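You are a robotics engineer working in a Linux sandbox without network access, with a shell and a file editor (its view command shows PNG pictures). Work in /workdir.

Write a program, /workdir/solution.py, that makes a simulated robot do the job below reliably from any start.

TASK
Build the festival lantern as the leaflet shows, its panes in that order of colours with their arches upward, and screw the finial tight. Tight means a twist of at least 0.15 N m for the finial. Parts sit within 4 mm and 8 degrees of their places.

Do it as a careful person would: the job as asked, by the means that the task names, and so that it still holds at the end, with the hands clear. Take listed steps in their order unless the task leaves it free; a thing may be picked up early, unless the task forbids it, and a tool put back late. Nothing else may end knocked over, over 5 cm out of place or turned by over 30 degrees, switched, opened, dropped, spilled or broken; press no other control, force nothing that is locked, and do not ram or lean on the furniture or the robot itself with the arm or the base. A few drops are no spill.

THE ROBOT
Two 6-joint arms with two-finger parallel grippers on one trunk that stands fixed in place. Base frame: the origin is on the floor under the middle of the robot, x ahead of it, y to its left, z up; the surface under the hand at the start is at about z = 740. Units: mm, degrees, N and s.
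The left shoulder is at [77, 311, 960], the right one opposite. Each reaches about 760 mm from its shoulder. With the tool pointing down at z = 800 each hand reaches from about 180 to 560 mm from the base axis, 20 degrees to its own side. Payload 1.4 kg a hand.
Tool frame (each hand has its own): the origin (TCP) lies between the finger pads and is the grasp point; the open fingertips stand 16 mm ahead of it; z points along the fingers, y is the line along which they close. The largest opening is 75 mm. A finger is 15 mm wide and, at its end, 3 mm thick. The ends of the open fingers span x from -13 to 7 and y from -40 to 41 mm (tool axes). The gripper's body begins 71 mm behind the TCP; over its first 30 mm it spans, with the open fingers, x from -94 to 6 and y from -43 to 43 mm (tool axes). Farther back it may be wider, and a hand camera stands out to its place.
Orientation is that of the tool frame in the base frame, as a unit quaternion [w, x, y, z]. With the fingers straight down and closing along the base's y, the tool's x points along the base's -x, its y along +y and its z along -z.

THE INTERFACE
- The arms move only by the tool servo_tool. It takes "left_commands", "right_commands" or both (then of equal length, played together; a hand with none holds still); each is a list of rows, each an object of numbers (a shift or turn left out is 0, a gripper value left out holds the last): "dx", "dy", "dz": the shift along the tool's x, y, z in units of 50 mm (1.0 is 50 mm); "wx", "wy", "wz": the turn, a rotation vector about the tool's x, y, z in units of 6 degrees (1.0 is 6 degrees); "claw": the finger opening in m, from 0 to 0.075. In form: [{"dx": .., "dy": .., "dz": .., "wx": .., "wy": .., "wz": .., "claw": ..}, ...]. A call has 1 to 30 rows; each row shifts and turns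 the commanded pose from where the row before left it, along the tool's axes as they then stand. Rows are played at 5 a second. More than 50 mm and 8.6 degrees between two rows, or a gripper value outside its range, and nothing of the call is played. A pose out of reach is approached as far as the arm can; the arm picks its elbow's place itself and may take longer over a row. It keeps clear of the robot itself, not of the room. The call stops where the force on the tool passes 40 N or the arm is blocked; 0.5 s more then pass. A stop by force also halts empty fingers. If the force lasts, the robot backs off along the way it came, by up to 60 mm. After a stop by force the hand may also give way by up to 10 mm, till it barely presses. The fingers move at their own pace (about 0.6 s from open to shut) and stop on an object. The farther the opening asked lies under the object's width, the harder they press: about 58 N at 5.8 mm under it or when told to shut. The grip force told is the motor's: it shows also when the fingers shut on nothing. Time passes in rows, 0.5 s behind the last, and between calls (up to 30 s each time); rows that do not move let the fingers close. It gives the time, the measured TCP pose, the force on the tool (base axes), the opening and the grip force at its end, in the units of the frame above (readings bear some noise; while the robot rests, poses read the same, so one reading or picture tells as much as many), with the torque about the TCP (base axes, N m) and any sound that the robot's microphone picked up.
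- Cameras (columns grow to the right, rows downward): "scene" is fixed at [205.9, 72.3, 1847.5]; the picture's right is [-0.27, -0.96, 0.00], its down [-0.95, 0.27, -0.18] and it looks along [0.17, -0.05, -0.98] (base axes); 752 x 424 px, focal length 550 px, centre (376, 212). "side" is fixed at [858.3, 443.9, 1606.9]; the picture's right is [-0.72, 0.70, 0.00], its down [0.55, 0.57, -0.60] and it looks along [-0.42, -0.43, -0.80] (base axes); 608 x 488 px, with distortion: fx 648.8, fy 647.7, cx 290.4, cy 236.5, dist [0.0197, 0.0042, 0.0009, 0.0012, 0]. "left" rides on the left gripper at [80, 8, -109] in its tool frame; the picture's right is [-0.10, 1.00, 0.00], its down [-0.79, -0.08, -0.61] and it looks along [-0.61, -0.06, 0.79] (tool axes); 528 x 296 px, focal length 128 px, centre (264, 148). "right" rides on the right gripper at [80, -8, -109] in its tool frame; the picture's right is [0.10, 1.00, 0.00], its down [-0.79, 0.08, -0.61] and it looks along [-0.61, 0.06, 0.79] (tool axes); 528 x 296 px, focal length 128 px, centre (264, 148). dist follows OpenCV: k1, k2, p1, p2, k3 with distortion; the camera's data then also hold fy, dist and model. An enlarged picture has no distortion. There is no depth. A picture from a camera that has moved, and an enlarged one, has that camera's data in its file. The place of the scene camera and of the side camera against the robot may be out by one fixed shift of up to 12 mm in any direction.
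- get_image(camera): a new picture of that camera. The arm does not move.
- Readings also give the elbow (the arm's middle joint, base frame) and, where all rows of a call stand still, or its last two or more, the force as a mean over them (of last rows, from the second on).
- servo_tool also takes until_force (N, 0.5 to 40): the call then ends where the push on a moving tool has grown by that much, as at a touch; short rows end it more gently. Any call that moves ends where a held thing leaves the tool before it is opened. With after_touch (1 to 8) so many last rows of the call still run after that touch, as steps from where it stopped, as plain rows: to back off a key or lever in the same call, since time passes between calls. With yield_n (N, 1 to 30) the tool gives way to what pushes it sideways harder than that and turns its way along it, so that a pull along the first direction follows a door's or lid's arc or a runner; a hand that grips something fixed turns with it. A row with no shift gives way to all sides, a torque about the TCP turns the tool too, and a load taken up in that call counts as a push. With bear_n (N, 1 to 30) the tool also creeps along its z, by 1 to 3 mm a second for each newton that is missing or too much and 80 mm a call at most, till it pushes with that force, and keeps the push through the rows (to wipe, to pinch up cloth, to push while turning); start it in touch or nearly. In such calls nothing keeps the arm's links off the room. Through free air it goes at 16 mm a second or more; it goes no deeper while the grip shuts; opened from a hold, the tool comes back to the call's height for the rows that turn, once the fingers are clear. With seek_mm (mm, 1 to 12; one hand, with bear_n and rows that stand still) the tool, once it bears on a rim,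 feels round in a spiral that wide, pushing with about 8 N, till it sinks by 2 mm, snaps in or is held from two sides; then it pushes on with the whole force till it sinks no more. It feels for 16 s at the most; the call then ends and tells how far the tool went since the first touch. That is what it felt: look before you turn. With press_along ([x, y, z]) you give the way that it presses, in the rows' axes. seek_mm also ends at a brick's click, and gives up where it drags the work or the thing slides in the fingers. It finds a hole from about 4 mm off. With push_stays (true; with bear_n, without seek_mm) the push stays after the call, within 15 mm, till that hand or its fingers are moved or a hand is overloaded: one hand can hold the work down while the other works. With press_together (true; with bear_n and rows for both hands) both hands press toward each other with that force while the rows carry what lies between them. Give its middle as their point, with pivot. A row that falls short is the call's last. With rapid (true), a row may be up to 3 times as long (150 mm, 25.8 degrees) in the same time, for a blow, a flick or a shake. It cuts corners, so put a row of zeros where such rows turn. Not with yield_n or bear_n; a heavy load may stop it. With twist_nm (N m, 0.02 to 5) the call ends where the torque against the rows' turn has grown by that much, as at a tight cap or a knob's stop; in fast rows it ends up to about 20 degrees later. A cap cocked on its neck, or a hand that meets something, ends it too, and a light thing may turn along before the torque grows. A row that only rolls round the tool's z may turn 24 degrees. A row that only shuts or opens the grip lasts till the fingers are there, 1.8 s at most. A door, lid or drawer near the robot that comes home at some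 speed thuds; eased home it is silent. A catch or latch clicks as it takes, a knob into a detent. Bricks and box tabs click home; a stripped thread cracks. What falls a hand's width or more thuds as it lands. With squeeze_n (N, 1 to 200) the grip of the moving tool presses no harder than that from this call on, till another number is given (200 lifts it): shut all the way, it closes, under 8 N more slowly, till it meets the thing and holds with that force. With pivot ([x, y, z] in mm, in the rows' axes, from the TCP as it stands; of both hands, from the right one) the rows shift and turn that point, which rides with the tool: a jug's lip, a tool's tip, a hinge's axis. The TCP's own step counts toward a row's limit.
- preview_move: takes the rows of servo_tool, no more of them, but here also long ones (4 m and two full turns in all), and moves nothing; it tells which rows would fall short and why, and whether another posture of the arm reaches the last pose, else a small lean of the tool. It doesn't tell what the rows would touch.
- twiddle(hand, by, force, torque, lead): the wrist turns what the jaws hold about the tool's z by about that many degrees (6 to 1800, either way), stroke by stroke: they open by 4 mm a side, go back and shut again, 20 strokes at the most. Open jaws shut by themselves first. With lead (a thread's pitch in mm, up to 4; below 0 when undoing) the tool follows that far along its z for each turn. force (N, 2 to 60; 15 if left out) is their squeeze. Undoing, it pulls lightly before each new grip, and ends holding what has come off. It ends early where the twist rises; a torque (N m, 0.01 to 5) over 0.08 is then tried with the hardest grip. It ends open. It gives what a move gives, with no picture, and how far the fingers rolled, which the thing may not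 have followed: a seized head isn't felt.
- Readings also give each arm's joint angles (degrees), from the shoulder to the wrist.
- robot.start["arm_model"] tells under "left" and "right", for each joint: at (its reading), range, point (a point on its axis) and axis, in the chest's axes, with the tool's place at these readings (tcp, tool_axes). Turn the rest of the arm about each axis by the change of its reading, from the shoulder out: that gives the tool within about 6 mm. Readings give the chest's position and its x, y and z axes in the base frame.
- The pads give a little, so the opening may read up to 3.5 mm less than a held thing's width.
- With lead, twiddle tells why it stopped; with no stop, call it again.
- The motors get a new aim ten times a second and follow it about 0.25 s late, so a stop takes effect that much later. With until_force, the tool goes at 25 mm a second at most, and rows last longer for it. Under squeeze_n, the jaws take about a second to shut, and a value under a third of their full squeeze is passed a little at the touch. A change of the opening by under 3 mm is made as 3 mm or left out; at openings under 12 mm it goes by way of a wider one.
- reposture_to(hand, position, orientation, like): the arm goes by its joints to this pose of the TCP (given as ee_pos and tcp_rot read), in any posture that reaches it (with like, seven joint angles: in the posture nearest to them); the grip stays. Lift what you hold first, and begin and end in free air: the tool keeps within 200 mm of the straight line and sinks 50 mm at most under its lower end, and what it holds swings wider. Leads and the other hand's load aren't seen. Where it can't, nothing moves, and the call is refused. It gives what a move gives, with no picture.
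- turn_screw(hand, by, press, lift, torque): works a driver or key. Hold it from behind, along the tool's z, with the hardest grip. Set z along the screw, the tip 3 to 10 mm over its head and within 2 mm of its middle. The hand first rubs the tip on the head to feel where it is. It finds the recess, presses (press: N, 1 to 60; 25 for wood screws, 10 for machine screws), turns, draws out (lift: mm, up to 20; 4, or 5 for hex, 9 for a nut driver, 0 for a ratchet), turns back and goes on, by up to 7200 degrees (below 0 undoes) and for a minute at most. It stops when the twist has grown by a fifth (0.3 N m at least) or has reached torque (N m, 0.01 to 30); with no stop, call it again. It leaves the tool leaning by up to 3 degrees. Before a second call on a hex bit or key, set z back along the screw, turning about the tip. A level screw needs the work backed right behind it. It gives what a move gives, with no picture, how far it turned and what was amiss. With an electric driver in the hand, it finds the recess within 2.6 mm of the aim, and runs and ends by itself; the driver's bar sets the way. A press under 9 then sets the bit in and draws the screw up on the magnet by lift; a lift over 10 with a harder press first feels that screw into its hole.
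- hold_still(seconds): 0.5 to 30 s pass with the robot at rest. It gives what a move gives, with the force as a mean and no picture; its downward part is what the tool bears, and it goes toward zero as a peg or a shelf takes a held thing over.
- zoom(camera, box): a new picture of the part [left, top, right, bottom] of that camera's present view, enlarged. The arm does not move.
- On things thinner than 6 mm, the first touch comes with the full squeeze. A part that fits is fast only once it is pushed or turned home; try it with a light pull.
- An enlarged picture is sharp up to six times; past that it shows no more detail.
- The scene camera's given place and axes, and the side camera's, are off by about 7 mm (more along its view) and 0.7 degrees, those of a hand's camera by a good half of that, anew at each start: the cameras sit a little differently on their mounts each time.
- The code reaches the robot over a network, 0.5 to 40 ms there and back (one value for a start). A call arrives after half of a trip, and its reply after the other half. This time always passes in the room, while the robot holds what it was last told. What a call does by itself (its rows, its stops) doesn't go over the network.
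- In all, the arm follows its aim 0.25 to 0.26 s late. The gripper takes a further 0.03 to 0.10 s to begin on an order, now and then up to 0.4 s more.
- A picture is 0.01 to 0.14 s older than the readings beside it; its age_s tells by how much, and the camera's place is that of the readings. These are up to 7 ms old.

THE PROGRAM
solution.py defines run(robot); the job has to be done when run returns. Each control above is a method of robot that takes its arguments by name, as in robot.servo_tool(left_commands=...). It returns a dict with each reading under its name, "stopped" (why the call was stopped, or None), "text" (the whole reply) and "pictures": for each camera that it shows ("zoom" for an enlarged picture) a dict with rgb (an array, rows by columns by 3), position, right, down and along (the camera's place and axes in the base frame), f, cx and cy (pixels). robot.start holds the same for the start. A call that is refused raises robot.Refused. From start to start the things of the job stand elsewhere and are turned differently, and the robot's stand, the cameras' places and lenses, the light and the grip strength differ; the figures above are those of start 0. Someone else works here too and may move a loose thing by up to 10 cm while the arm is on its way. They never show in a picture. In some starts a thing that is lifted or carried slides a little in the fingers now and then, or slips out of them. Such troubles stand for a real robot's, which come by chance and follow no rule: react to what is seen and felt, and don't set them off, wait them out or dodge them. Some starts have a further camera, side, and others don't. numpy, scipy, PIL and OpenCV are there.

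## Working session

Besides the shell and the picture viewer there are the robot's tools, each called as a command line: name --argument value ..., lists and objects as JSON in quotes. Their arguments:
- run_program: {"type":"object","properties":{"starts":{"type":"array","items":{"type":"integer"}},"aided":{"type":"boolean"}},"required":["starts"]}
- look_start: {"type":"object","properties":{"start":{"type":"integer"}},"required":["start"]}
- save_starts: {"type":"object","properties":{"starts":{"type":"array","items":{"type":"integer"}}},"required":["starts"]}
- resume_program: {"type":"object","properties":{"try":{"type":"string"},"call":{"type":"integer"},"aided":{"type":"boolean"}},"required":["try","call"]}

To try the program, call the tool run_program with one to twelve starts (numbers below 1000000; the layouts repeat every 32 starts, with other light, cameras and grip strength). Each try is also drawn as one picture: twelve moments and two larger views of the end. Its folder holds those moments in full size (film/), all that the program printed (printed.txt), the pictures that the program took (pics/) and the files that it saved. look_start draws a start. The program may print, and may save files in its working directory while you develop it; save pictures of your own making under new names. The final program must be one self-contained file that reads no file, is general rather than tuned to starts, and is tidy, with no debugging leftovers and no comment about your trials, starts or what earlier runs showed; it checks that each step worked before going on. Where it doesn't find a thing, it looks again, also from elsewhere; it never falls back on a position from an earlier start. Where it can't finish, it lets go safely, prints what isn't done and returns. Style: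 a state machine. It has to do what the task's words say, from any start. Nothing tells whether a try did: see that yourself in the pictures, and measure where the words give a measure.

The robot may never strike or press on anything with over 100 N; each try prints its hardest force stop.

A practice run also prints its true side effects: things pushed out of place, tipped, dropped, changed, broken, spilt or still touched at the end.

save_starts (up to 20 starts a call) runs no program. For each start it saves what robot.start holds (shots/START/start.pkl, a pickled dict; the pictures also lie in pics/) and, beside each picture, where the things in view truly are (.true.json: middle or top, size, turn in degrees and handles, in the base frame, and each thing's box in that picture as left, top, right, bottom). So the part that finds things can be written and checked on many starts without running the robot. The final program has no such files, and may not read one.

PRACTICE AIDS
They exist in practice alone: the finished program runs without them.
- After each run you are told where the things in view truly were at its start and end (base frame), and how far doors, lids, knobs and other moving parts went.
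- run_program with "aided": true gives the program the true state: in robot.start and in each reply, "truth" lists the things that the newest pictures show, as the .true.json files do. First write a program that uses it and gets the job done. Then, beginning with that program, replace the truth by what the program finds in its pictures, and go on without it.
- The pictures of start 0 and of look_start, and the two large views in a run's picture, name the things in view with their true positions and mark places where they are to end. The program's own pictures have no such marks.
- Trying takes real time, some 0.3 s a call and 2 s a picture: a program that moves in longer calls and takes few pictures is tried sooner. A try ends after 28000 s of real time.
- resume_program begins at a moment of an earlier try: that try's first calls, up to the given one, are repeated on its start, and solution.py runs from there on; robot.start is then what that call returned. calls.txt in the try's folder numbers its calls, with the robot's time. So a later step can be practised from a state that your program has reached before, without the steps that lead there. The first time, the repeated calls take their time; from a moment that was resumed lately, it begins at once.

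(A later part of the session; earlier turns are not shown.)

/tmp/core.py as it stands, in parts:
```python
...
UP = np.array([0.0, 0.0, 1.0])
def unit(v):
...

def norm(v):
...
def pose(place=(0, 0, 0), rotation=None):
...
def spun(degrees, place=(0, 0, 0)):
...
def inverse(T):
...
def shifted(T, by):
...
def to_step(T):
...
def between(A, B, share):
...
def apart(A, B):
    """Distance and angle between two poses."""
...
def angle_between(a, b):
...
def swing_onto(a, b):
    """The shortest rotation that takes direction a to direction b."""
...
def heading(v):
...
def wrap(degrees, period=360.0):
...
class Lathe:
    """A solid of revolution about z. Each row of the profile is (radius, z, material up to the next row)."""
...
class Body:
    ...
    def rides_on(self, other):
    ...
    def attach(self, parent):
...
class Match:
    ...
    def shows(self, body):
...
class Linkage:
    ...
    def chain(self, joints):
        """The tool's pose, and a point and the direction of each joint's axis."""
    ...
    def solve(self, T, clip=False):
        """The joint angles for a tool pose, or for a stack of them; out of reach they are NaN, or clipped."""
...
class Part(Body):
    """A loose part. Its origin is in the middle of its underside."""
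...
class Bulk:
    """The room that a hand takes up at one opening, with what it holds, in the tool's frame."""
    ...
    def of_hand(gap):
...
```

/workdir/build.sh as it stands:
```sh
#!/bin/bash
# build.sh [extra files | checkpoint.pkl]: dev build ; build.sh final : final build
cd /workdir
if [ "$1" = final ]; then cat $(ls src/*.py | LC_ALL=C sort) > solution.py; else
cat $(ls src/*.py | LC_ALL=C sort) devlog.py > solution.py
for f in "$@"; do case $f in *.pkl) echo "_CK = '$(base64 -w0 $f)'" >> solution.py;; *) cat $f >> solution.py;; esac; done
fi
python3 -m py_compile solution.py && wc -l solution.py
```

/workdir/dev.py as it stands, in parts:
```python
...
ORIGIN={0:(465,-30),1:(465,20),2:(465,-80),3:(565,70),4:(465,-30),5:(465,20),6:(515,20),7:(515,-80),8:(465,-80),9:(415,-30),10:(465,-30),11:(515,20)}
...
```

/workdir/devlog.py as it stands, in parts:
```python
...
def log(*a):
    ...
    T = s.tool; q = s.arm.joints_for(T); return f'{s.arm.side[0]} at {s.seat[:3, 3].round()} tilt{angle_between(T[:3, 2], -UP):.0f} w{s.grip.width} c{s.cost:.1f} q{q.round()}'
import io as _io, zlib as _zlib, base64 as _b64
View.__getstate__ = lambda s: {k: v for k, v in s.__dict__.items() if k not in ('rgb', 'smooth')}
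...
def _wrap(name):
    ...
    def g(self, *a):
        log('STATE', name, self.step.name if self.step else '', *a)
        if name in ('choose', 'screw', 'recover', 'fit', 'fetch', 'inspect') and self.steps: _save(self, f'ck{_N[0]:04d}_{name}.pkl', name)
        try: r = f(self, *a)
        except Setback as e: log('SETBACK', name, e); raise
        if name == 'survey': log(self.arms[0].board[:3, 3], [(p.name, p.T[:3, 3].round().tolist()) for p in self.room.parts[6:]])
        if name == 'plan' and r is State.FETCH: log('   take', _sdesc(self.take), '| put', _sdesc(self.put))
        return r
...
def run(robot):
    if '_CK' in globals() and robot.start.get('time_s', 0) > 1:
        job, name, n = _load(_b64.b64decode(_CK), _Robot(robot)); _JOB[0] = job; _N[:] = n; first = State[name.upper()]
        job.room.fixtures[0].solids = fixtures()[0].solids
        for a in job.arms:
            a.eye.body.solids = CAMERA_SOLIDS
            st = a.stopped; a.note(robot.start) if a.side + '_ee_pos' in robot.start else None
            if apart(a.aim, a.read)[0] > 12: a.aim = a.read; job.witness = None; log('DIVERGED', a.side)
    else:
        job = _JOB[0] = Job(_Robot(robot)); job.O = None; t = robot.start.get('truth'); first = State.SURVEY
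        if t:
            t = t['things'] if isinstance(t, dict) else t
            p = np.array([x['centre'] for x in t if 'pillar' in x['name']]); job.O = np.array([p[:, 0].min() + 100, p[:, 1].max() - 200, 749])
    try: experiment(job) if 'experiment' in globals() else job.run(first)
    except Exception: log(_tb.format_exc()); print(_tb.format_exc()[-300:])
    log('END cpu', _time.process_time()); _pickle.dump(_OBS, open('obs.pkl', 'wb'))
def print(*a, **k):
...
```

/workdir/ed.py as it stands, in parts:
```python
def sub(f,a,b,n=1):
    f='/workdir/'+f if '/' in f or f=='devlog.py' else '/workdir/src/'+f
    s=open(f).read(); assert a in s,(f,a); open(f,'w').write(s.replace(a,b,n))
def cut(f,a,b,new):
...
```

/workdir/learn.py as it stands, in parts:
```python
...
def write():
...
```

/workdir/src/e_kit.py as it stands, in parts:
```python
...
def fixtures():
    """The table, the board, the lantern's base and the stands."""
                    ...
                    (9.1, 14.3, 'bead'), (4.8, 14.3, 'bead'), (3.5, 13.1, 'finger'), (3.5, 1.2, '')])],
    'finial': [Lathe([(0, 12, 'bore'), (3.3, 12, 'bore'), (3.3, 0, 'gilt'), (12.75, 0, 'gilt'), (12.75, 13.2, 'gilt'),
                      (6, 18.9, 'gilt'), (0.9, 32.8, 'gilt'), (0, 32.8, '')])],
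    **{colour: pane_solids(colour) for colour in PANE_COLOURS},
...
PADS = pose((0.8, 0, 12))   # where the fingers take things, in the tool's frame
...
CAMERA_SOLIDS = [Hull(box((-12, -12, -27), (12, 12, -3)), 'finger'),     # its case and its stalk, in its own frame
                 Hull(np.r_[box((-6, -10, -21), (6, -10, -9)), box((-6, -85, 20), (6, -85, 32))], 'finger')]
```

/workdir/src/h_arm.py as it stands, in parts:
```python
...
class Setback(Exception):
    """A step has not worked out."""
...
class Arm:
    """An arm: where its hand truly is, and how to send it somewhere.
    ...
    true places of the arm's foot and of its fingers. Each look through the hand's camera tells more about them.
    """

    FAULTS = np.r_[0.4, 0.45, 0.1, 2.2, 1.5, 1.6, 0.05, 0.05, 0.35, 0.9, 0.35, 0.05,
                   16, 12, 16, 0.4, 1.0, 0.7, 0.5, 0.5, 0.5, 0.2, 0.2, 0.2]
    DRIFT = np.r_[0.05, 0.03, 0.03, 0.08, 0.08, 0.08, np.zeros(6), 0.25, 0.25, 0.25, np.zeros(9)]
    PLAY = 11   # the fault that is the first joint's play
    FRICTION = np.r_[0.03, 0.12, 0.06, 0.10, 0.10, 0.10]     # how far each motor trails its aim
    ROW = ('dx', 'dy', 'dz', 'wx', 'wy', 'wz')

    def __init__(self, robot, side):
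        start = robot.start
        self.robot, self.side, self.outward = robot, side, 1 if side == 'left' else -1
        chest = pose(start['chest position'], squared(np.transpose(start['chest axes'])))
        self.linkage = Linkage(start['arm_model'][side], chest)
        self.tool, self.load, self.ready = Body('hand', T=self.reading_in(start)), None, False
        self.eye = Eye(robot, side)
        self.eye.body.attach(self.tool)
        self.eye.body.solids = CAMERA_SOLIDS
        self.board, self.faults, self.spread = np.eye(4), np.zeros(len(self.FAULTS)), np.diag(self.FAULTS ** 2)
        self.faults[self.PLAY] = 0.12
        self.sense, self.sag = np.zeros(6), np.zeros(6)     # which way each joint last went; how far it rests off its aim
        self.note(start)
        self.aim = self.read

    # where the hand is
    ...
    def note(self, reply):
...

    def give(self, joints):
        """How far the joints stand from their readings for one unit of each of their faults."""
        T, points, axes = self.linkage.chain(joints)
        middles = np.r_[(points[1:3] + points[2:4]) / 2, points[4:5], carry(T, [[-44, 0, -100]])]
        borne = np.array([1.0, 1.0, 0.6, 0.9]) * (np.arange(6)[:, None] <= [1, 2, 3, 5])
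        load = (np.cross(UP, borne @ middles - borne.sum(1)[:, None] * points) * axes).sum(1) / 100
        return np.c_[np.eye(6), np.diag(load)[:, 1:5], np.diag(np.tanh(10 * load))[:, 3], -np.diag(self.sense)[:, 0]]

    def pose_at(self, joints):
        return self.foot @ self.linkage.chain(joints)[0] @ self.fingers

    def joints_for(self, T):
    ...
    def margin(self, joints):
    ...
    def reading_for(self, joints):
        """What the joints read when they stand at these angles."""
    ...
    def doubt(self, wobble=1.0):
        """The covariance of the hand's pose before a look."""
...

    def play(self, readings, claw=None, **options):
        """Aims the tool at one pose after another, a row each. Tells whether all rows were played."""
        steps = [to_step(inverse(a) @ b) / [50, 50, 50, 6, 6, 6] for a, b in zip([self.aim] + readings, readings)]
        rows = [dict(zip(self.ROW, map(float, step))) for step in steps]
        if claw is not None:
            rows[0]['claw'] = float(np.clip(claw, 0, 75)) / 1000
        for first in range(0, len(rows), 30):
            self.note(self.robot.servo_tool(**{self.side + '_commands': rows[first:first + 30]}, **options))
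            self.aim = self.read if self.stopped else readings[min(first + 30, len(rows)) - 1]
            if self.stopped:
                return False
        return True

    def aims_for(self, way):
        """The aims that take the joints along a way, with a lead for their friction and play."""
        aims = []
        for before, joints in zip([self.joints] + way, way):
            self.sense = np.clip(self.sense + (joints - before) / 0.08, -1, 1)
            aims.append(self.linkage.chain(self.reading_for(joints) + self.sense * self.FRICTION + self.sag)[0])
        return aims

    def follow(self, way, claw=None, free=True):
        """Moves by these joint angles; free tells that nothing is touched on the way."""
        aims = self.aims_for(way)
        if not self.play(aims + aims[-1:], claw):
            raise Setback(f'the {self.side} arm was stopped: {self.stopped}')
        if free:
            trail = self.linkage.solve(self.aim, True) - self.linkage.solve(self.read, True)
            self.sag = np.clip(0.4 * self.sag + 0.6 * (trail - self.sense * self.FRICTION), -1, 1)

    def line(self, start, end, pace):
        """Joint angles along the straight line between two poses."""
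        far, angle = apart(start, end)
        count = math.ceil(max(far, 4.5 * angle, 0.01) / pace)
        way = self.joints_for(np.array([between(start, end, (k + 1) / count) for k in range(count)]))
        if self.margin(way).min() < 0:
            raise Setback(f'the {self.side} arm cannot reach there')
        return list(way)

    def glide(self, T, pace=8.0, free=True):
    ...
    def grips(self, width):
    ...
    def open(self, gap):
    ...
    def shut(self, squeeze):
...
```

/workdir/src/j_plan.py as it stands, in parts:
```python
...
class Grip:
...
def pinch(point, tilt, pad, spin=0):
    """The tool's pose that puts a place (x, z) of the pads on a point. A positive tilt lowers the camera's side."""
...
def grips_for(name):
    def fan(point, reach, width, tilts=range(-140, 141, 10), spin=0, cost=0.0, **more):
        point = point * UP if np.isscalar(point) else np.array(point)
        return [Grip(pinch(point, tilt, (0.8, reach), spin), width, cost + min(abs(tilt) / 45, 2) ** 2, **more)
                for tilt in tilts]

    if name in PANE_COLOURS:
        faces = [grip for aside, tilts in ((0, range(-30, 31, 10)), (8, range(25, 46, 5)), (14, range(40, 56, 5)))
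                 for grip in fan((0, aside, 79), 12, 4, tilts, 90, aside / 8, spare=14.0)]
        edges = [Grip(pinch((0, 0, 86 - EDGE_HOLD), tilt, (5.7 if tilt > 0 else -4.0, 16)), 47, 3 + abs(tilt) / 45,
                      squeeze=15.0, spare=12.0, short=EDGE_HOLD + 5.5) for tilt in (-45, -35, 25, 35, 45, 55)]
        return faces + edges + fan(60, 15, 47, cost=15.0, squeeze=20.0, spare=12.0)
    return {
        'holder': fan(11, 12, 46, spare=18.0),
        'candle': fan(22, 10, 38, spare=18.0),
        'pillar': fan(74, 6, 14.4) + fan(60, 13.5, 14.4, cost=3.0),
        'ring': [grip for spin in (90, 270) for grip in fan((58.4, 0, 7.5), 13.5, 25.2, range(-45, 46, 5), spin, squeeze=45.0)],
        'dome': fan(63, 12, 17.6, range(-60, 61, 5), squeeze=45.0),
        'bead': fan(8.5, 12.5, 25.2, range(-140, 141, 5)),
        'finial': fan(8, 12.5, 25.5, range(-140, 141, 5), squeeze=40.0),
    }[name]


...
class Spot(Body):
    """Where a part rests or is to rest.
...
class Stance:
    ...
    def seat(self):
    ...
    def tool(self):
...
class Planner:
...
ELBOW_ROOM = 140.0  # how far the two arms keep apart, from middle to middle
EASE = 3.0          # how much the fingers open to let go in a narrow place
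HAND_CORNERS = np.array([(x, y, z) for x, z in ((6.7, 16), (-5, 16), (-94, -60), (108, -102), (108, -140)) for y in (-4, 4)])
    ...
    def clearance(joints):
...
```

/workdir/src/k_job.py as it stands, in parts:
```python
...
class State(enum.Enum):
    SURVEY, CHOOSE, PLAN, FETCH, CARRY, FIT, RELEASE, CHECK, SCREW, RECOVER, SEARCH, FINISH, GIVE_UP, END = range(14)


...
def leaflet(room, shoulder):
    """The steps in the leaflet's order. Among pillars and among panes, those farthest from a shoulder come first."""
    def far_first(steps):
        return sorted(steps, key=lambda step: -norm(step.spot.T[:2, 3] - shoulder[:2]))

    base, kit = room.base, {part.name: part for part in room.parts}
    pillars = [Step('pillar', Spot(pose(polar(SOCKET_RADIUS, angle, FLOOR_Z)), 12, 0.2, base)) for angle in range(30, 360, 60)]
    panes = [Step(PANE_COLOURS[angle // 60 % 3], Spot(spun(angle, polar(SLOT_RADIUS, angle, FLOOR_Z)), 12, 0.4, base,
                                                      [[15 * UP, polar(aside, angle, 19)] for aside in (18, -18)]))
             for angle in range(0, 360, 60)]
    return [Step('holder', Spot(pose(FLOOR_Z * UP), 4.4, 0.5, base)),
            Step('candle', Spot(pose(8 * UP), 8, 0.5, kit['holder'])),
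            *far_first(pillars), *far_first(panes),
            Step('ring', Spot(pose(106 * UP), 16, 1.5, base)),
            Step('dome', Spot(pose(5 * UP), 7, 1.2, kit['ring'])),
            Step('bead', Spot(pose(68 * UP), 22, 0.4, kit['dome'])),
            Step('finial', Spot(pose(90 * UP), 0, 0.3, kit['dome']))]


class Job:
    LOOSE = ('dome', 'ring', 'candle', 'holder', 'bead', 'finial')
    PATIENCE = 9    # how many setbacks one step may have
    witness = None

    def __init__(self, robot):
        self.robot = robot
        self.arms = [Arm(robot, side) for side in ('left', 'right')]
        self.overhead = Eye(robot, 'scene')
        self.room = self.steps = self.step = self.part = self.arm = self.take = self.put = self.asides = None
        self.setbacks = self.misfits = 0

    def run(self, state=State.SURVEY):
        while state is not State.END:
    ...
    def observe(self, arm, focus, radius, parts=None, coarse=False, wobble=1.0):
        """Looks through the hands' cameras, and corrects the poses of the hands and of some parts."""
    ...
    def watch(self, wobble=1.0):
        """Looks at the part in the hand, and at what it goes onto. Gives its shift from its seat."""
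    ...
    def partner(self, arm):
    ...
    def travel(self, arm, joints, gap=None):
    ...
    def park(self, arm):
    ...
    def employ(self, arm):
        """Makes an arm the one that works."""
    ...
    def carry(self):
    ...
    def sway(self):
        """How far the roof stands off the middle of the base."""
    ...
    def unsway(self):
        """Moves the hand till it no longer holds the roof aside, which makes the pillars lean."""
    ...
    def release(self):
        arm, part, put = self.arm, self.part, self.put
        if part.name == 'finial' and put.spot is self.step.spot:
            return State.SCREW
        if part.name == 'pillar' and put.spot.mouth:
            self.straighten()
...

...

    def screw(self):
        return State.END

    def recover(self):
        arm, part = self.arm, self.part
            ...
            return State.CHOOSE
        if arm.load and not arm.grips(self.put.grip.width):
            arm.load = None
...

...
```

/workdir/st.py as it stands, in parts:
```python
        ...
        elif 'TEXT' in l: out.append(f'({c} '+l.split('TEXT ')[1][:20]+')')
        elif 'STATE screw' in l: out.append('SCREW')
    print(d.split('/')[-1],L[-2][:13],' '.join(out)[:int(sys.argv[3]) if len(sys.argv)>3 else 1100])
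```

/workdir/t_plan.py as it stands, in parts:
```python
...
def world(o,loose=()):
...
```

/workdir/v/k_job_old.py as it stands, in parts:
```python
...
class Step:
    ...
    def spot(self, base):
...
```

```bash
cd /workdir && cat ed.py
python3 - <<'E'
from ed import *
sub('src/e_kit.py',"""    'finial': [Lathe([(0, 12, 'bore'), (3.3, 12, 'bore'), (3.3, 0, 'gilt'), (12.75, 0, 'gilt'), (12.75, 13.2, 'gilt'),
                      (6, 18.9, 'gilt'), (0.9, 32.8, 'gilt'), (0, 32.8, '')])],""",
"""    'finial': [Lathe([(0, 12, 'bore'), (3.3, 12, 'bore'), (3.3, 0, 'gilt'), (10, 0, 'gilt'), (12.75, 2.2, 'gilt'),
                      (12.75, 14, 'gilt'), (6, 20.3, 'gilt'), (0.9, 34, 'gilt'), (0, 34, '')])],""")
f='src/h_arm.py'
sub(f,"""    ROW = ('dx',""","""    SOFTNESS = np.r_[0.17, 0.17, 0.12, 4.2, 4.2, 6.0]        # and how much farther for each N m
    ROW = ('dx',""")
sub(f,"""        self.note(start)
        self.aim = self.read
""","""        self.push = 0.0                                     # how hard the fingers are to press downward
        self.note(start)
        self.aim = self.read
""")
cut(f,"    def give(self, joints):","    def pose_at(",'''    def levers(self, joints):
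        """The levers on each joint of weights at the upper arm, the forearm, the wrist, the gripper and the pads."""
        T, points, axes = self.linkage.chain(joints)
        middles = np.r_[(points[1:3] + points[2:4]) / 2, points[4:5], carry(T, [[-44, 0, -100], PADS[:3, 3]])]
        levers = (np.cross(UP, middles - points[:, None]) * axes[:, None]).sum(-1)
        return levers * (np.arange(6)[:, None] <= [1, 2, 3, 5, 5])

    def give(self, joints):
        """How far the joints stand from their readings for one unit of each of their faults."""
        load = self.levers(joints) @ [1.0, 1.0, 0.6, 0.9, -self.push / 9.81] / 100
        return np.c_[np.eye(6), np.diag(load)[:, 1:5], np.diag(np.tanh(10 * load))[:, 3], -np.diag(self.sense)[:, 0]]

    def lead(self, joints, push):
        """How far the motors' aims must lie beyond these joint angles for the fingers to press downward so hard."""
        return self.SOFTNESS * self.levers(joints)[:, -1] * push / 1000

    def felt(self, point):
        """The upward force on the hand, and the torque on it about the upright through a point, as the joints truly stand."""
        def bearing(joints, at):
            _, points, axes = self.linkage.chain(joints)
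            return np.c_[np.cross(axes, at - points) / 1000, axes]

        torques = bearing(self.linkage.solve(self.read, True), self.read[:3, 3]) @ np.r_[self.force, self.torque]
        wrench = np.linalg.lstsq(bearing(self.joints, carry(inverse(self.foot), point)), torques, rcond=None)[0]
        return wrench[2], wrench[5]

''')
cut(f,"    def play(self, readings","    def line(",'''    def play(self, readings, claw=None, **options):
        """Aims the tool at one pose after another, a row each if it is near. Tells whether all rows were played."""
        aims = [self.aim]
        for goal in readings:
            start, (far, angle) = aims[-1], apart(aims[-1], goal)
            count = math.ceil(max(far / 48, angle / 8.3, 0.1))
            aims += [between(start, goal, (k + 1) / count) for k in range(count)]
        steps = [to_step(inverse(a) @ b) / [50, 50, 50, 6, 6, 6] for a, b in zip(aims, aims[1:])]
        rows = [dict(zip(self.ROW, map(float, step))) for step in steps]
        if claw is not None:
            rows[0]['claw'] = float(np.clip(claw, 0, 75)) / 1000
        for first in range(0, len(rows), 30):
            self.note(self.robot.servo_tool(**{self.side + '_commands': rows[first:first + 30]}, **options))
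            if self.stopped:
                self.aim, self.push = self.read, 0.0
                return False
            self.aim = aims[min(first + 30, len(rows))]
        return True

    def aims_for(self, way, push):
        """The aims that take the joints along a way, with a lead for their friction, their play and the push."""
        aims = []
        for before, joints, self.push in zip([self.joints] + way, way, np.linspace(self.push, push, len(way) + 1)[1:]):
            self.sense = np.clip(self.sense + (joints - before) / 0.08, -1, 1)
            lead = self.sense * self.FRICTION + self.sag + self.lead(joints, self.push)
            aims.append(self.linkage.chain(self.reading_for(joints) + lead)[0])
        return aims

    def follow(self, way, claw=None, free=True, push=0.0):
        """Moves by these joint angles, ending with this push; free tells that nothing is touched on the way."""
        aims = self.aims_for(way, push)
        if not self.play(aims + aims[-1:] * (3 if push else 1), claw):
            raise Setback(f'the {self.side} arm was stopped: {self.stopped}')
        if free:
            trail = self.linkage.solve(self.aim, True) - self.linkage.solve(self.read, True)
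            self.sag = np.clip(0.4 * self.sag + 0.6 * (trail - self.sense * self.FRICTION), -1, 1)

''')
f='src/j_plan.py'
sub(f,"'finial': fan(8, 12.5,","'finial': fan(9, 12.5,")
open(f,'a').write('''

def swing_range(room, arm, centre, hold, push):
    """How far a hand can swing to either side about the upright through a point, where it has this hold and push."""
    bulks, obstacles, ends = [Bulk.of_hand(STROKE_OPENING)], room.obstacles(), []
    for sense in (-1, 1):
        ends.append(0)
        for angle in range(0, 67, 6):
            joints = arm.joints_for(spun(sense * angle, centre) @ hold)
            if (arm.margin(joints) < 6 or arm.margin(joints + arm.lead(joints, push)) < 4
                    or min(room.clearance(arm, joints, bulks, obstacles)) < 2):
                break
            ends[-1] = sense * angle
    return ends


def best_strokes(room, arms, centre, push):
    """The hand and the hold that can turn the finial farthest in one stroke, and the two ends of that stroke."""
    options = []
    for arm, tilt in itertools.product(arms, (50, 45, 55, 40, 60, 65)):
        outward = heading(centre - carry(arm.foot, arm.linkage.root))
        hold = spun(outward) @ pinch(10 * UP, tilt, (0.8, 12.5))
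        low, high = swing_range(room, arm, centre, hold, push)
        options.append((min(high - low, 120) - abs(tilt - 50) - 3 * arms.index(arm), arm, hold, low, high))
    return max(options, key=lambda option: option[0])[1:]
''')
sub(f,"EASE = 3.0 ","STROKE_OPENING = 42 # how wide the fingers are when they swing back round the finial\nEASE = 3.0 ")
f='src/k_job.py'
sub(f,"""    SURVEY, CHOOSE, PLAN, FETCH, CARRY, FIT, RELEASE, CHECK, SCREW, RECOVER, SEARCH, FINISH, GIVE_UP, END = range(14)
""","""    (SURVEY, CHOOSE, PLAN, FETCH, CARRY, FIT, RELEASE, CHECK, THREAD, REACH, REGRIP, RUN_DOWN, TIGHTEN,
     RECOVER, SEARCH, FINISH, GIVE_UP, END) = range(18)
""")
sub(f,"Spot(pose(90 * UP), 0, 0.3, kit['dome'])","Spot(pose(88.6 * UP), 0, 0.3, kit['dome'])")
sub(f,"            return State.SCREW\n","            return State.THREAD\n")
sub(f,"""    witness = None

""","""    SEATED = 83.0   # the finial's height on the dome when it is down on the bead
    TIGHT = 0.24    # N m: what the leaflet asks for, and a share for the joints' friction
    LIGHT_PUSH, FIRM_PUSH = 6.0, 22.0   # N: they keep the dome from turning along with the finial
    witness = None

""")
cut(f,"    def screw(self):","    def recover(",'''    def stroke(self, angles, push=0.0, free=False):
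        """Swings the hand through these angles about the lantern's axis, ending with this push."""
        centre = self.room.base.world[:3, 3] * [1, 1, 0] + self.part.world[2, 3] * UP + self.trim
        way = self.arm.joints_for(np.array([spun(angle, centre) @ self.hold for angle in angles]))
        self.arm.follow(list(way), free=free, push=push)
        self.angle = angles[-1]

    def swing(self, goal, push=0.0, free=False):
        self.stroke(np.linspace(self.angle, goal, math.ceil(abs(goal - self.angle) / 6 + 0.01) + 1)[1:], push, free)

    def watch_roof(self):
        """Looks at the finial on its stud, and at how the roof is swayed and twisted. Tells whether the finial shows."""
        finial = self.part
        dome, ring = finial.parent, finial.parent.parent
        finial.T = pose(finial.T[2, 3] * UP)
        parts = {finial: finial.doubt((0.3, 0.3, 0.8), 0.5), dome: dome.doubt((0.4, 0.4, 0.1), 0.1),
                 ring: ring.doubt((1.2, 1.2, 0.1), 0.1, 2.5)}
        return self.observe(self.arm, finial.world[:3, 3] - 15 * UP, 60, parts, wobble=2)[1].shows(finial)

    def centre_roof(self):
        """Looks, and trims the hand's way so that it does not hold the roof aside."""
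        self.watch_roof()
        self.trim = self.trim - 0.6 * self.sway()

    def twist(self):
        """How far the roof is turned against the base."""
        return wrap(heading(self.part.parent.parent.T[:3, 0]), 60)

    def ease(self):
        """Lets the roof come back to the middle and square, takes the push off and opens the fingers."""
        for _ in range(6):
            if self.twist() > -2.5:
                break
            self.swing(self.angle + min(5, -self.twist()), self.arm.push)
            self.centre_roof()
        self.trim = np.zeros(3)
        for _ in range(4):
            self.stroke([self.angle] * math.ceil(self.arm.push / 3 + 1))
            self.centre_roof()
            if norm(self.sway()) < 2.2:
                break
        self.arm.open(STROKE_OPENING)
        self.trim = np.zeros(3)

    def thread(self):
        """Starts the thread, in the grip that has brought the finial."""
        arm, part, dome = self.arm, self.part, self.put.spot.parent
        self.park(self.partner(arm))
        self.hold = pose(rotation=swing_onto(part.world[:3, 2], UP) @ part.world[:3, :3]) @ inverse(part.T)
        self.angle, self.trim = 0.0, (dome.world - self.room.base.world)[:3, 3] * [1, 1, 0]
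        low, high = swing_range(self.room, arm, self.put.seat[:3, 3], self.hold, self.LIGHT_PUSH)
        self.stroke([0, 0], self.LIGHT_PUSH / 2)
        self.swing(np.clip(low + 60, 0, high), self.LIGHT_PUSH / 2)
        self.swing(low, self.LIGHT_PUSH)
        self.stroke([low] * 2)
        if norm(self.watch(2)[:2]) > 2 or angle_between(part.world[:3, 2], UP) > 8:
            self.swing(high)
            raise Setback('the finial has not caught the thread')
        self.unsway()
        arm.load, self.heights = None, []
        part.attach(dome)
        arm.open(STROKE_OPENING)
        return State.REACH

    def reach(self):
        """Brings the hand that has the longest stroke to the finial."""
        self.step_back()
        arms = [self.arm, self.partner(self.arm)]
        arm, self.hold, *self.ends = best_strokes(self.room, arms, self.part.world[:3, 3], self.FIRM_PUSH)
        self.employ(arm)
        self.angle, self.trim = 0.0, np.zeros(3)
        T = pose(self.part.world[:3, 3]) @ self.hold
        self.travel(arm, arm.joints_for(shifted(T, 36 * unit(0.5 * UP - T[:3, 2]))), STROKE_OPENING)
        self.observe(arm, self.part.centre, 60, wobble=3)
        if not self.watch_roof():
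            self.part.attach(None)
            raise Setback('the finial is not on its stud')
        arm.glide(pose(self.part.world[:3, 3]) @ self.hold)
        return State.REGRIP

    def step_back(self):
        """Takes the open hand away from the finial."""
        T = self.arm.tool.T
        if norm(T[:3, 3] - self.part.centre) < 30:
            self.arm.glide(shifted(T, 32 * unit(0.5 * UP - T[:3, 2])))

    def regrip(self):
        arm, part = self.arm, self.part
        if len(self.heights) > 50:
            return State.GIVE_UP
        self.swing(self.ends[1], free=True)
        for _ in range(4):
            if not self.watch_roof():
                raise Setback('the finial is not to be seen')
            goal = spun(self.angle, part.world[:3, 3]) @ self.hold
            if apart(arm.tool.T, goal)[0] < 1.8:
                break
            arm.glide(goal)
        self.heights.append(part.T[2, 3])
        down = np.mean(self.heights[-2:]) < self.SEATED + 0.7
        stalled = len(self.heights) > 7 and np.mean(self.heights[-7:-4]) - np.mean(self.heights[-3:]) < 0.4
        arm.shut(45 if down or stalled else 25)
        if not arm.grips(self.put.grip.width):
            raise Setback('the fingers have missed the finial')
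        return State.TIGHTEN if down or stalled else State.RUN_DOWN

    def run_down(self):
        self.stroke([self.angle] * 2, self.LIGHT_PUSH)
        self.swing(self.ends[0], self.LIGHT_PUSH)
        self.centre_roof()
        self.ease()
        return State.REGRIP

    def tighten(self):
        arm, torques = self.arm, [0.0]
        for push in np.linspace(0, self.FIRM_PUSH, 4)[1:]:
            self.stroke([self.angle] * 3, push)
            self.centre_roof()
        while self.angle > self.ends[0] and min(torques[-2:]) < self.TIGHT:
            self.swing(max(self.angle - (12 if torques[-1] < 0.15 else 6), self.ends[0]), self.FIRM_PUSH)
            self.centre_roof()
            torques.append(arm.felt(self.part.world[:3, 3])[1])
        self.ease()
        if min(torques[-2:]) < self.TIGHT:
            return State.REGRIP
        print(f'The finial is tight: {np.mean(torques[-2:]):.2f} N m.')
        self.step_back()
        self.step.part = self.part
        return State.CHOOSE

''')
sub(f,"""        if arm.load and not arm.grips(self.put.grip.width):""","""        if part.name == 'finial' and part.rides_on(self.room.base):
            arm.follow([arm.joints] * 4, free=False)
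            arm.open(STROKE_OPENING)
            return State.REACH
        if arm.load and not arm.grips(self.put.grip.width):""")
f='devlog.py'
sub(f,"('choose', 'screw', 'recover',","('choose', 'thread', 'reach', 'tighten', 'recover',")
sub(f,"            a.eye.body.solids = CAMERA_SOLIDS\n","            a.eye.body.solids = CAMERA_SOLIDS; a.__dict__.setdefault('push', 0.0)\n")
sub(f,"        job.room.fixtures[0].solids = fixtures()[0].solids\n","        job.room.fixtures[0].solids = fixtures()[0].solids; job.steps[-1].spot.T = leaflet(job.room, np.zeros(3))[-1].spot.T\n")
sub(f,"import io as _io,","""_wr = Job.watch_roof
def _wroof(self):
    r = _wr(self); t = _TRUTH[0]; a = self.arm; s = ''
    if t:
        t = t['things'] if isinstance(t, dict) else t; d = {x['name'].split()[-1]: x for x in t}
        s = ' '.join(f"{k[0]} {(np.array(d[k]['centre']) - self.O)[:2]} y{d[k]['yaw']:.0f}" for k in ('dome', 'ring') if k in d)
    fz, mz = a.felt(self.part.world[:3, 3])
    log(f'ROOF a{self.angle:.0f} h{self.part.T[2, 3]:.1f} sway {self.sway()[:2].round(1)} tw {self.twist():.1f} push {a.push:.0f} Fz {fz:.1f} Mz {mz:.2f} raw {a.torque[2]:.2f} trim {self.trim[:2].round(1)} hand{to_step(inverse(spun(self.angle, self.part.world[:3, 3]) @ self.hold) @ a.tool.T).round(0)}', s)
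    return r
Job.watch_roof = _wroof
import io as _io,""")
sub('st.py',"elif 'STATE screw' in l: out.append('SCREW')","elif 'STATE thread' in l: out.append('THREAD')\n        elif 'STATE run_down' in l: out[-1] += '.'\n        elif 'STATE tighten' in l: out[-1] += '!'\n        elif 'is tight' in l: out.append(l.split('tight:')[1])\n        elif 'STATE finish' in l: out.append('FINISH')")
E
./build.sh runs/027_start1/ck0913_choose.pkl; cat t_plan.py | head -30
```

```text
def sub(f,a,b,n=1):
    f='/workdir/'+f if '/' in f or f=='devlog.py' else '/workdir/src/'+f
    s=open(f).read(); assert a in s,(f,a); open(f,'w').write(s.replace(a,b,n))
def cut(f,a,b,new):
    f='/workdir/'+f if '/' in f or f=='devlog.py' else '/workdir/src/'+f
    s=open(f).read(); i=s.index(a); j=s.index(b,i) if b else len(s); open(f,'w').write(s[:i]+new+s[j:])
2225 solution.py
from dev import *
class Fake:
    def __init__(s,n): s.start=pickle.load(open(f'/workdir/shots/{n}/start.pkl','rb'))
def world(o,loose=()):
    r=Fake(0); arms=[Arm(r,s) for s in('left','right')]; B=pose([*o,749])
    for a in arms: a.board=B; a.locate()
    room=Room(B); room.parts=[Part('pillar',T.copy()) for T in PILLAR_STANDS]+[Part(c,T.copy()) for c,T in zip(['pink','blue','blue','green','green','pink'],PANE_STANDS)]+[Part(n,T) for n,T in loose]
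    return room,arms
def desc(s,pl):
    T=s.tool; q=s.arm.joints_for(T); q2=s.arm.joints_for(shifted(T,s.short*UP)); c=pl.room.clearance(s.arm,q2,[Bulk.of_hand(round(s.opening if not s.short else s.grip.width)),Bulk.of_hand(round(s.grip.width))],pl.obstacles)
    return f'{s.arm.side[0]} t{angle_between(T[:3,2],-UP):.0f} c{s.cost:.1f} m{s.arm.margin(q2):.0f} clr{c[0]:.1f},{c[1]:.1f}'
FIRST=int(os.environ.get("FIRST",8)); LAST=int(os.environ.get("LAST",99))
def one(a):
    o,loose=a; room,arms=world(o,loose); out=[f'== {o}']; done=[]
    for k,step in enumerate(leaflet(room,carry(arms[0].foot,arms[0].linkage.root))):
        t=time.time(); name,goal=step.name,step.spot
        ps=sorted([p for p in room.parts if p.name==name and p not in done],key=lambda p:p.T[0,3]+.1*p.T[1,3])[:2]; p=ps[0]
        for leg in range(3 if LAST>=k>=FIRST else 0):
            opts=[]
            for p in ps:
                pl=Planner(room,arms,p); opts.append((*pl.transfer(pl.holds(Spot(p.T,12 if name in PANE_COLOURS+('pillar',) else 0)),goal),p,pl))
            cost,take,put,p,pl=min(opts,key=lambda x:x[0]); ps=[p]
            if not take: out.append(f'{name} {goal.world[:2,3]} NONE {p.T[:3,3]} {p.T[:3,2]}'); break
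            arm=take.arm; rr=''
            try:
                arm.joints=arm.joints_for(shifted(take.tool,take.way[-1])); arm.load=p; p.parent=arm.tool; p.T=inverse(take.grip.T)
                rr=len(route(room,arm,arm.joints_for(shifted(put.tool,put.way[-1])),take.grip.width))
            except Setback as e: rr='NO ROUTE'
            arm.load=None; p.parent=None; p.T=put.seat; arm.joints=arm.joints_for(shifted(put.tool,put.way[-1])); w=arms[arm is arms[0]]; j=lookout(room,w,arm); rr=f'{rr} look '+('NONE' if j is None else str(carry(w.pose_at(j),w.eye.body.T[:3,3])[:2].round()))
            out.append(f'{name} {put.seat[:2,3].round()} {cost:.1f} w{take.grip.width} g{carry(take.grip.T,PADS[:3,3]).round()} | {desc(take,pl)} | {desc(put,pl)} rows {rr} {time.time()-t:.0f}s'+('' if put.spot is goal else ' REST'))Traceback (most recent call last):
  File "<stdin>", line 275, in <module>
  File "/workdir/ed.py", line 3, in sub
    s=open(f).read(); assert a in s,(f,a); open(f,'w').write(s.replace(a,b,n))
      ~~~~^^^
FileNotFoundError: [Errno 2] No such file or directory: '/workdir/src/st.py'
```

```bash
cd /workdir && python3 - <<'E'
from ed import *
sub('./st.py',"elif 'STATE screw' in l: out.append('SCREW')","elif 'STATE thread' in l: out.append('THREAD')\n        elif 'STATE run_down' in l: out[-1] += '.'\n        elif 'STATE tighten' in l: out[-1] += '!'\n        elif 'is tight' in l: out.append(l.split('tight:')[1])\n        elif 'STATE finish' in l: out.append('FINISH')")
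E
cat > t_stroke.py <<'E'
from t_plan import *
for o in sorted(set(ORIGIN.values()))+[(565,-80),(415,70),(615,0)]:
    room,arms=world(o); room.parts=[Part('ring',pose(106*UP)),Part('dome',pose(111*UP))]; t=time.time()
    arm,hold,lo,hi=best_strokes(room,arms,197*UP,22)
    q=arm.joints_for(pose(197*UP)@hold)
    print(o,arm.side,round(angle_between(hold[:3,2],-UP)),lo,hi,q.round(),arm.lead(q,22).round(1),f'{time.time()-t:.1f}s')
E
python3 t_stroke.py 2>&1 | tail -12; ./build.sh runs/027_start1/ck0913_choose.pkl
```

```text
(415, -30) left 50 -66 66 [ 43.  12. 106.  11.  90.  -0.] [ 0.   1.7  1.1 15.2 -0.  -0. ] 0.5s
(465, -80) right 50 -66 66 [ 29.   7. 112.  10.  90.   0.] [ 0.   1.6  1.1 15.2 -0.   0. ] 0.5s
(465, -30) left 50 -66 66 [39. 20. 96. 14. 90. -0.] [ 0.   1.9  1.1 15.2 -0.  -0. ] 0.5s
(465, 20) left 50 -66 66 [ 35.  14. 104.  12.  90.  -0.] [ 0.   1.8  1.1 15.2 -0.  -0. ] 0.5s
(515, -80) right 50 -66 66 [ 26.  17. 101.  12.  90.   0.] [ 0.   1.8  1.1 15.2 -0.   0. ] 0.4s
(515, 20) left 50 -60 60 [32. 23. 93. 15. 90. -0.] [ 0.   1.9  1.1 15.2 -0.  -0. ] 0.5s
(565, 70) left 55 -60 60 [24. 24. 94.  7. 90. -0.] [ 0.   2.   1.1 16.7 -0.  -0. ] 0.3s
(565, -80) right 50 -60 60 [24. 26. 87. 16. 90.  0.] [ 0.   2.   1.1 15.2 -0.   0. ] 0.3s
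(415, 70) left 50 -66 66 [ 33.  -1. 121.  10.  90.  -0.] [ 0.   1.5  1.1 15.2 -0.  -0. ] 0.5s
(615, 0) left 65 -48 48 [28. 37. 83. -4. 90. -0.] [ 0.   2.3  1.2 19.4 -0.  -0. ] 0.2s
2225 solution.py
```

resume_program --try "027_start1" --call 913 --aided true

```text
start 1: the program ran to its end; ended at 1248 s after 458 calls; force stops 2, the hardest at 43 N; side effects: none; picture: runs/033_start1/film.png
truly, at the start (base frame, mm): lantern pillar middle [365.0, 165.0, 802.0], turned -90.0 degrees; lantern pane middle [365.0, 292.0, 792.0], turned -90.0 degrees; lantern pillar middle [440.0, 165.0, 802.0], turned -90.0 degrees; lantern pane middle [440.0, 372.0, 792.0], turned -90.0 degrees; lantern pillar middle [515.0, 165.0, 802.0], turned -90.0 degrees; lantern pane middle [440.0, 292.0, 792.0], turned -90.0 degrees; lantern pillar middle [365.0, 220.0, 802.0], turned -90.0 degrees; lantern pane middle [515.0, 372.0, 792.0], turned -90.0 degrees; lantern pillar middle [440.0, 220.0, 802.0], turned -90.0 degrees; lantern pane middle [515.0, 292.0, 792.0], turned -90.0 degrees; lantern pillar middle [515.0, 220.0, 802.0], turned -90.0 degrees; lantern pane middle [365.0, 372.0, 792.0], turned -90.0 degrees; candle holder middle [267.0, -12.0, 757.0], turned 91.0 degrees; battery candle middle [245.0, -304.0, 770.0], turned -90.0 degrees; roof ring middle [519.0, -204.0, 755.0], turned 5.0 degrees; lantern dome middle [474.0, -363.0, 794.0], turned -86.0 degrees
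truly, at the end (base frame, mm): lantern pillar middle [524.0, -12.0, 818.0], turned -113.0 degrees; lantern pane middle [365.0, 292.0, 792.0], turned -90.0 degrees; lantern pillar middle [524.0, 53.0, 818.0], turned -112.0 degrees; lantern pillar middle [467.0, 87.0, 818.0], turned -109.0 degrees; lantern pane middle [452.0, 352.0, 772.0], turned 5.0 degrees; lantern pillar middle [467.0, -45.0, 818.0], turned -132.0 degrees; lantern pane middle [496.0, -29.0, 808.0], turned -150.0 degrees; lantern pillar middle [410.0, -12.0, 818.0], turned -125.0 degrees; lantern pane middle [515.0, 292.0, 792.0], turned -90.0 degrees; lantern pillar middle [410.0, 54.0, 818.0], turned -115.0 degrees; lantern pane middle [438.0, -29.0, 808.0], turned 150.0 degrees; candle holder middle [466.0, 21.0, 773.0], turned 141.0 degrees; battery candle middle [466.0, 21.0, 799.0], turned -162.0 degrees; roof ring middle [467.0, 21.0, 861.0], turned 90.0 degrees; lantern dome middle [466.0, 21.0, 905.0], turned -35.0 degrees; finial bead middle [467.0, 21.0, 935.0], turned -116.0 degrees
The finial is tight: 0.26 N m.
```

```bash
cd /workdir && python3 st.py 033; grep -E "ROOF|STATE|SETB|STOP" runs/033_start1/log.txt | cut -c1-170 | awk 'NR<40 || /STOP|SETB/' | head -60; echo ...; grep -E "ROOF|STATE|SETB|STOP" runs/033_start1/log.txt | cut -c1-170 | tail -50
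```

```text
033_start1 [1371 1248.2] dom (933 heard: thud) <933 carry right arm was stopped: stopped in row 13 (right hand): held thin> <993 check bead does not sit in its place> bea <1089 fetch right arm was stopped: stopped in row 2 (right hand): force on t> <1103 fetch right arm was stopped: stopped in row 2 (right hand): force on t> THREAD..........!  0.26 N m. fin FINISH
[ 913  763.9] STATE choose dome
[ 913  763.9] STATE plan bead
[ 913  763.9] STATE fetch bead
[ 932  762.0] STATE carry bead
[ 933  766.2]    STOPPED stopped in row 13 (right hand): the held thing left the tool; the commanded pose is now the measured one
[ 933  766.2] SETBACK carry the right arm was stopped: stopped in row 13 (right hand): the held thing left the tool; the commanded pose is now the measured one
[ 933  766.2] STATE recover bead
[ 933  766.2] STATE recover bead
[ 933  766.2] STATE search bead
[ 941  778.0] STATE plan bead
[ 941  778.0] STATE fetch bead
[ 963  801.2] STATE carry bead
[ 972  811.5] STATE fit bead
[ 988  821.1] STATE release bead
[ 990  824.6] STATE check bead
[ 993  824.6] SETBACK check the bead does not sit in its place
[ 993  824.6] STATE recover bead
[ 993  824.6] STATE recover bead
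[ 993  824.6] STATE search bead
[ 996  824.6] STATE plan bead
[ 996  824.6] STATE fetch bead
[1014  860.8] STATE carry bead
[1023  868.1] STATE fit bead
[1067  889.9] STATE release bead
[1069  893.5] STATE check bead
[1075  893.5] STATE choose bead
[1075  893.5] STATE plan finial
[1075  893.5] STATE fetch finial
[1089  914.1]    STOPPED stopped in row 2 (right hand): the force on the tool passed its limit at 43 N (the readings are from after the stop); the commanded pose is now t
[1089  914.1] SETBACK fetch the right arm was stopped: stopped in row 2 (right hand): the force on the tool passed its limit at 43 N (the readings are from after the stop
[1089  914.1] STATE recover finial
[1089  914.1] STATE recover finial
[1089  914.1] STATE search finial
[1091  914.1] STATE plan finial
[1091  914.1] STATE fetch finial
[1103  924.0]    STOPPED stopped in row 2 (right hand): the force on the tool passed its limit at 41 N (the readings are from after the stop); the commanded pose is now t
[1103  924.0] SETBACK fetch the right arm was stopped: stopped in row 2 (right hand): the force on the tool passed its limit at 41 N (the readings are from after the stop
[1103  924.0] STATE recover finial
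[1103  924.0] STATE recover finial
...
[1243 1089.3] ROOF a66 h85.4 sway [0.1 0.1] tw -0.3 push 0 Fz 0.5 Mz 0.00 raw 0.03 trim [0. 0.] hand[ 2.  0. -1. -0.  0.  0.] d [1. 1.] y-34 r [1. 1.] y90
[1246 1090.8] ROOF a66 h85.1 sway [-0.   0.3] tw -0.4 push 0 Fz -0.1 Mz 0.03 raw 0.03 trim [0. 0.] hand[ 0. -0.  0. -0. -0. -0.] d [1. 1.] y-34 r [1. 1.] y90
[1247 1094.0] STATE run_down finial
[1251 1101.2] ROOF a-66 h85.0 sway [-0.6  0. ] tw -0.3 push 6 Fz 3.3 Mz 0.10 raw 0.04 trim [0. 0.] hand[-1. -0.  1. -0. -0. -0.] d [0. 1.] y-34 r [0. 1.] y89
[1254 1103.1] ROOF a-66 h85.2 sway [-0.7  0.1] tw -0.4 push 0 Fz 0.3 Mz -0.01 raw 0.00 trim [0. 0.] hand[-1. -0.  1. -0. -0.  0.] d [-1.  2.] y-34 r [0. 1.] y89
[1255 1105.0] STATE regrip finial
[1258 1110.3] ROOF a66 h84.8 sway [-0.4  0.1] tw -0.6 push 0 Fz 0.5 Mz -0.04 raw -0.01 trim [0. 0.] hand[-0.  0.  0. -0. -0.  0.] d [0. 2.] y-34 r [0. 1.] y90
[1259 1113.7] STATE run_down finial
[1263 1120.9] ROOF a-66 h84.7 sway [-0.6  0.2] tw -0.1 push 6 Fz 5.7 Mz 0.12 raw 0.02 trim [0. 0.] hand[-0. -0.  0. -0. -0. -0.] d [0. 1.] y-34 r [1. 1.] y90
[1266 1122.8] ROOF a-66 h84.8 sway [-0.4 -0.1] tw -0.3 push 0 Fz -0.5 Mz 0.01 raw 0.02 trim [0. 0.] hand[-0. -0.  1. -0. -0.  0.] d [0. 1.] y-34 r [0. 1.] y90
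[1267 1124.7] STATE regrip finial
[1270 1130.0] ROOF a66 h84.5 sway [-0.2  0.1] tw -0.3 push 0 Fz -1.0 Mz -0.03 raw -0.02 trim [0. 0.] hand[-0.  0. -1. -0. -0. -0.] d [0. 1.] y-34 r [0. 1.] y90
[1271 1133.3] STATE run_down finial
[1275 1140.6] ROOF a-66 h84.3 sway [-0.2  0. ] tw -0.1 push 6 Fz 5.1 Mz 0.15 raw 0.06 trim [0. 0.] hand[ 0. -0. -0. -0.  0. -0.] d [0. 1.] y-34 r [1. 1.] y90
[1278 1142.5] ROOF a-66 h84.4 sway [1.4 0.1] tw -0.1 push 0 Fz 1.6 Mz 0.01 raw -0.01 trim [0. 0.] hand[ 0. -0. -0. -0. -0.  0.] d [2. 1.] y-34 r [3. 1.] y90
[1279 1144.3] STATE regrip finial
[1282 1149.8] ROOF a66 h84.0 sway [-0.1  0.4] tw -0.3 push 0 Fz -0.2 Mz -0.02 raw 0.01 trim [0. 0.] hand[ 0. -1. -1.  0.  0.  0.] d [0. 1.] y-34 r [1. 1.] y90
[1283 1153.1] STATE run_down finial
[1287 1160.4] ROOF a-66 h83.9 sway [0.  0.9] tw -0.2 push 6 Fz 4.6 Mz 0.11 raw 0.03 trim [0. 0.] hand[ 1. -0.  1. -0. -0. -0.] d [0. 1.] y-34 r [1. 2.] y89
[1290 1162.3] ROOF a-66 h84.1 sway [0.3 1.1] tw -0.2 push 0 Fz -0.2 Mz -0.01 raw -0.01 trim [0. 0.] hand[ 1.  0.  1. -0.  0. -0.] d [0. 2.] y-34 r [1. 1.] y90
[1291 1164.2] STATE regrip finial
[1294 1169.5] ROOF a66 h83.8 sway [0.3 0.8] tw -0.2 push 0 Fz 0.4 Mz -0.01 raw -0.01 trim [0. 0.] hand[ 0.  1. -1. -0.  0.  0.] d [0. 2.] y-34 r [1. 1.] y90
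[1295 1172.8] STATE run_down finial
[1299 1180.1] ROOF a-66 h83.4 sway [-0.1  0.6] tw -0.1 push 6 Fz 4.3 Mz 0.11 raw 0.04 trim [0. 0.] hand[ 0. -0.  0. -0.  0. -0.] d [0. 2.] y-35 r [1. 1.] y90
[1302 1182.0] ROOF a-66 h83.5 sway [0.9 0.4] tw -0.2 push 0 Fz 3.6 Mz 0.01 raw -0.01 trim [0. 0.] hand[ 1. -0. -0. -0. -0. -0.] d [1. 1.] y-35 r [2. 1.] y90
[1303 1183.8] STATE regrip finial
[1306 1189.2] ROOF a66 h83.6 sway [0.2 0.9] tw -0.0 push 0 Fz 0.1 Mz -0.04 raw -0.01 trim [0. 0.] hand[ 1. -0. -2.  0. -0.  0.] d [0. 2.] y-35 r [1. 1.] y90
[1309 1190.7] ROOF a66 h83.4 sway [-0.   0.8] tw -0.1 push 0 Fz -0.0 Mz 0.01 raw -0.01 trim [0. 0.] hand[ 1.  1.  1.  0.  0. -0.] d [0. 2.] y-35 r [1. 1.] y90
[1310 1193.6] STATE tighten finial
[1313 1195.3] ROOF a66 h83.1 sway [-0.   0.5] tw -0.2 push 7 Fz 9.8 Mz -0.13 raw -0.02 trim [0. 0.] hand[-1.  0.  0. -0. -0. -1.] d [0. 2.] y-35 r [1. 1.] y90
[1316 1197.7] ROOF a66 h83.1 sway [-0.2  0.5] tw -0.2 push 15 Fz 17.5 Mz -0.26 raw -0.06 trim [ 0.  -0.3] hand[-0.  0.  0. -0. -1. -0.] d [0. 2.] y-35 r [1. 1.] y90
[1319 1200.0] ROOF a66 h83.1 sway [-0.1  0. ] tw -0.1 push 22 Fz 20.8 Mz -0.25 raw -0.01 trim [ 0.1 -0.6] hand[ 1.  0.  1. -0. -1.  0.] d [0. 2.] y-35 r [1. 1.] y90
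[1322 1202.3] ROOF a54 h83.1 sway [-0.4  0.1] tw -0.1 push 22 Fz 20.0 Mz -0.18 raw 0.00 trim [ 0.2 -0.6] hand[ 1. -0.  1. -1. -0. -0.] d [0. 2.] y-35 r [1. 1.] y90
[1325 1204.7] ROOF a42 h83.1 sway [-0.7 -0.2] tw -0.2 push 22 Fz 21.9 Mz -0.15 raw -0.01 trim [ 0.5 -0.7] hand[ 1. -0.  1. -1.  0. -0.] d [0. 2.] y-35 r [1. 1.] y90
[1328 1207.0] ROOF a30 h82.9 sway [-0.7 -0.1] tw -0.0 push 22 Fz 22.0 Mz -0.11 raw -0.02 trim [ 0.9 -0.5] hand[ 0. -0.  1. -1.  0.  0.] d [0. 2.] y-35 r [1. 1.] y90
[1331 1209.4] ROOF a18 h82.8 sway [-0.8  0. ] tw -0.0 push 22 Fz 20.5 Mz -0.03 raw 0.02 trim [ 1.3 -0.5] hand[ 0. -0.  2. -2.  1. -0.] d [0. 2.] y-35 r [1. 1.] y90
[1334 1211.8] ROOF a6 h83.1 sway [-0.6  0.3] tw -0.2 push 22 Fz 22.5 Mz 0.00 raw 0.01 trim [ 1.8 -0.5] hand[ 0. -0.  1. -1.  1. -0.] d [0. 2.] y-35 r [1. 1.] y90
[1337 1214.1] ROOF a-6 h83.0 sway [-0.2  0.6] tw -0.2 push 22 Fz 23.7 Mz 0.07 raw 0.03 trim [ 2.1 -0.7] hand[ 0. -0.  2. -1.  1. -0.] d [1. 2.] y-35 r [2. 2.] y90
[1340 1216.4] ROOF a-18 h83.2 sway [0.6 1.2] tw -0.5 push 22 Fz 24.2 Mz 0.10 raw 0.00 trim [ 2.3 -1. ] hand[ 1. -0.  2. -1.  0. -0.] d [2. 3.] y-35 r [3. 2.] y89
[1343 1218.8] ROOF a-30 h83.0 sway [0.2 1.1] tw -0.2 push 22 Fz 24.7 Mz 0.19 raw 0.04 trim [ 1.9 -1.8] hand[ 1. -0.  2. -1.  1. -1.] d [2. 3.] y-35 r [2. 2.] y90
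[1346 1220.9] ROOF a-36 h83.3 sway [0.7 1.1] tw -0.1 push 22 Fz 24.8 Mz 0.16 raw -0.01 trim [ 1.7 -2.4] hand[ 1. -0.  2. -1.  1. -0.] d [2. 2.] y-35 r [3. 2.] y90
[1349 1223.0] ROOF a-42 h83.2 sway [0.2 0.9] tw 0.0 push 22 Fz 24.2 Mz 0.24 raw 0.06 trim [ 1.3 -3.1] hand[ 1. -0.  2. -1.  1. -0.] d [2. 2.] y-35 r [2. 2.] y90
[1352 1225.1] ROOF a-48 h83.3 sway [0.3 0.8] tw -0.1 push 22 Fz 22.8 Mz 0.23 raw 0.03 trim [ 1.2 -3.6] hand[ 1. -0.  2. -1.  1. -0.] d [2. 2.] y-35 r [2. 2.] y90
[1355 1227.2] ROOF a-54 h83.1 sway [0.1 0.7] tw -0.1 push 22 Fz 24.5 Mz 0.22 raw 0.00 trim [ 1. -4.] hand[ 1. -0.  2. -1.  1. -0.] d [2. 2.] y-35 r [2. 1.] y90
[1358 1229.3] ROOF a-60 h83.2 sway [0.2 0.3] tw -0.2 push 22 Fz 24.1 Mz 0.25 raw 0.00 trim [ 1.  -4.4] hand[ 1. -0.  2. -1.  1. -0.] d [2. 2.] y-35 r [2. 1.] y90
[1361 1231.4] ROOF a-66 h83.2 sway [0.5 0.3] tw -0.3 push 22 Fz 24.1 Mz 0.28 raw 0.02 trim [ 0.9 -4.7] hand[ 1. -0.  2. -1.  0.  0.] d [3. 2.] y-35 r [3. 1.] y90
[1364 1234.5] ROOF a-66 h83.5 sway [ 2.7 -0.1] tw -0.1 push 0 Fz 3.4 Mz 0.04 raw 0.01 trim [0. 0.] hand[ 2. -0.  1. -0. -1. -0.] d [6. 1.] y-35 r [6. 0.] y90
[1367 1236.0] ROOF a-66 h83.6 sway [0.3 0.3] tw -0.4 push 0 Fz 0.2 Mz -0.02 raw -0.02 trim [-1.6  0.1] hand[ 1. -0.  2.  0. -0.  0.] d [2. 1.] y-35 r [2. 1.] y90
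[1369 1239.3] STATE choose finial
[1369 1239.3] STATE finish 
```

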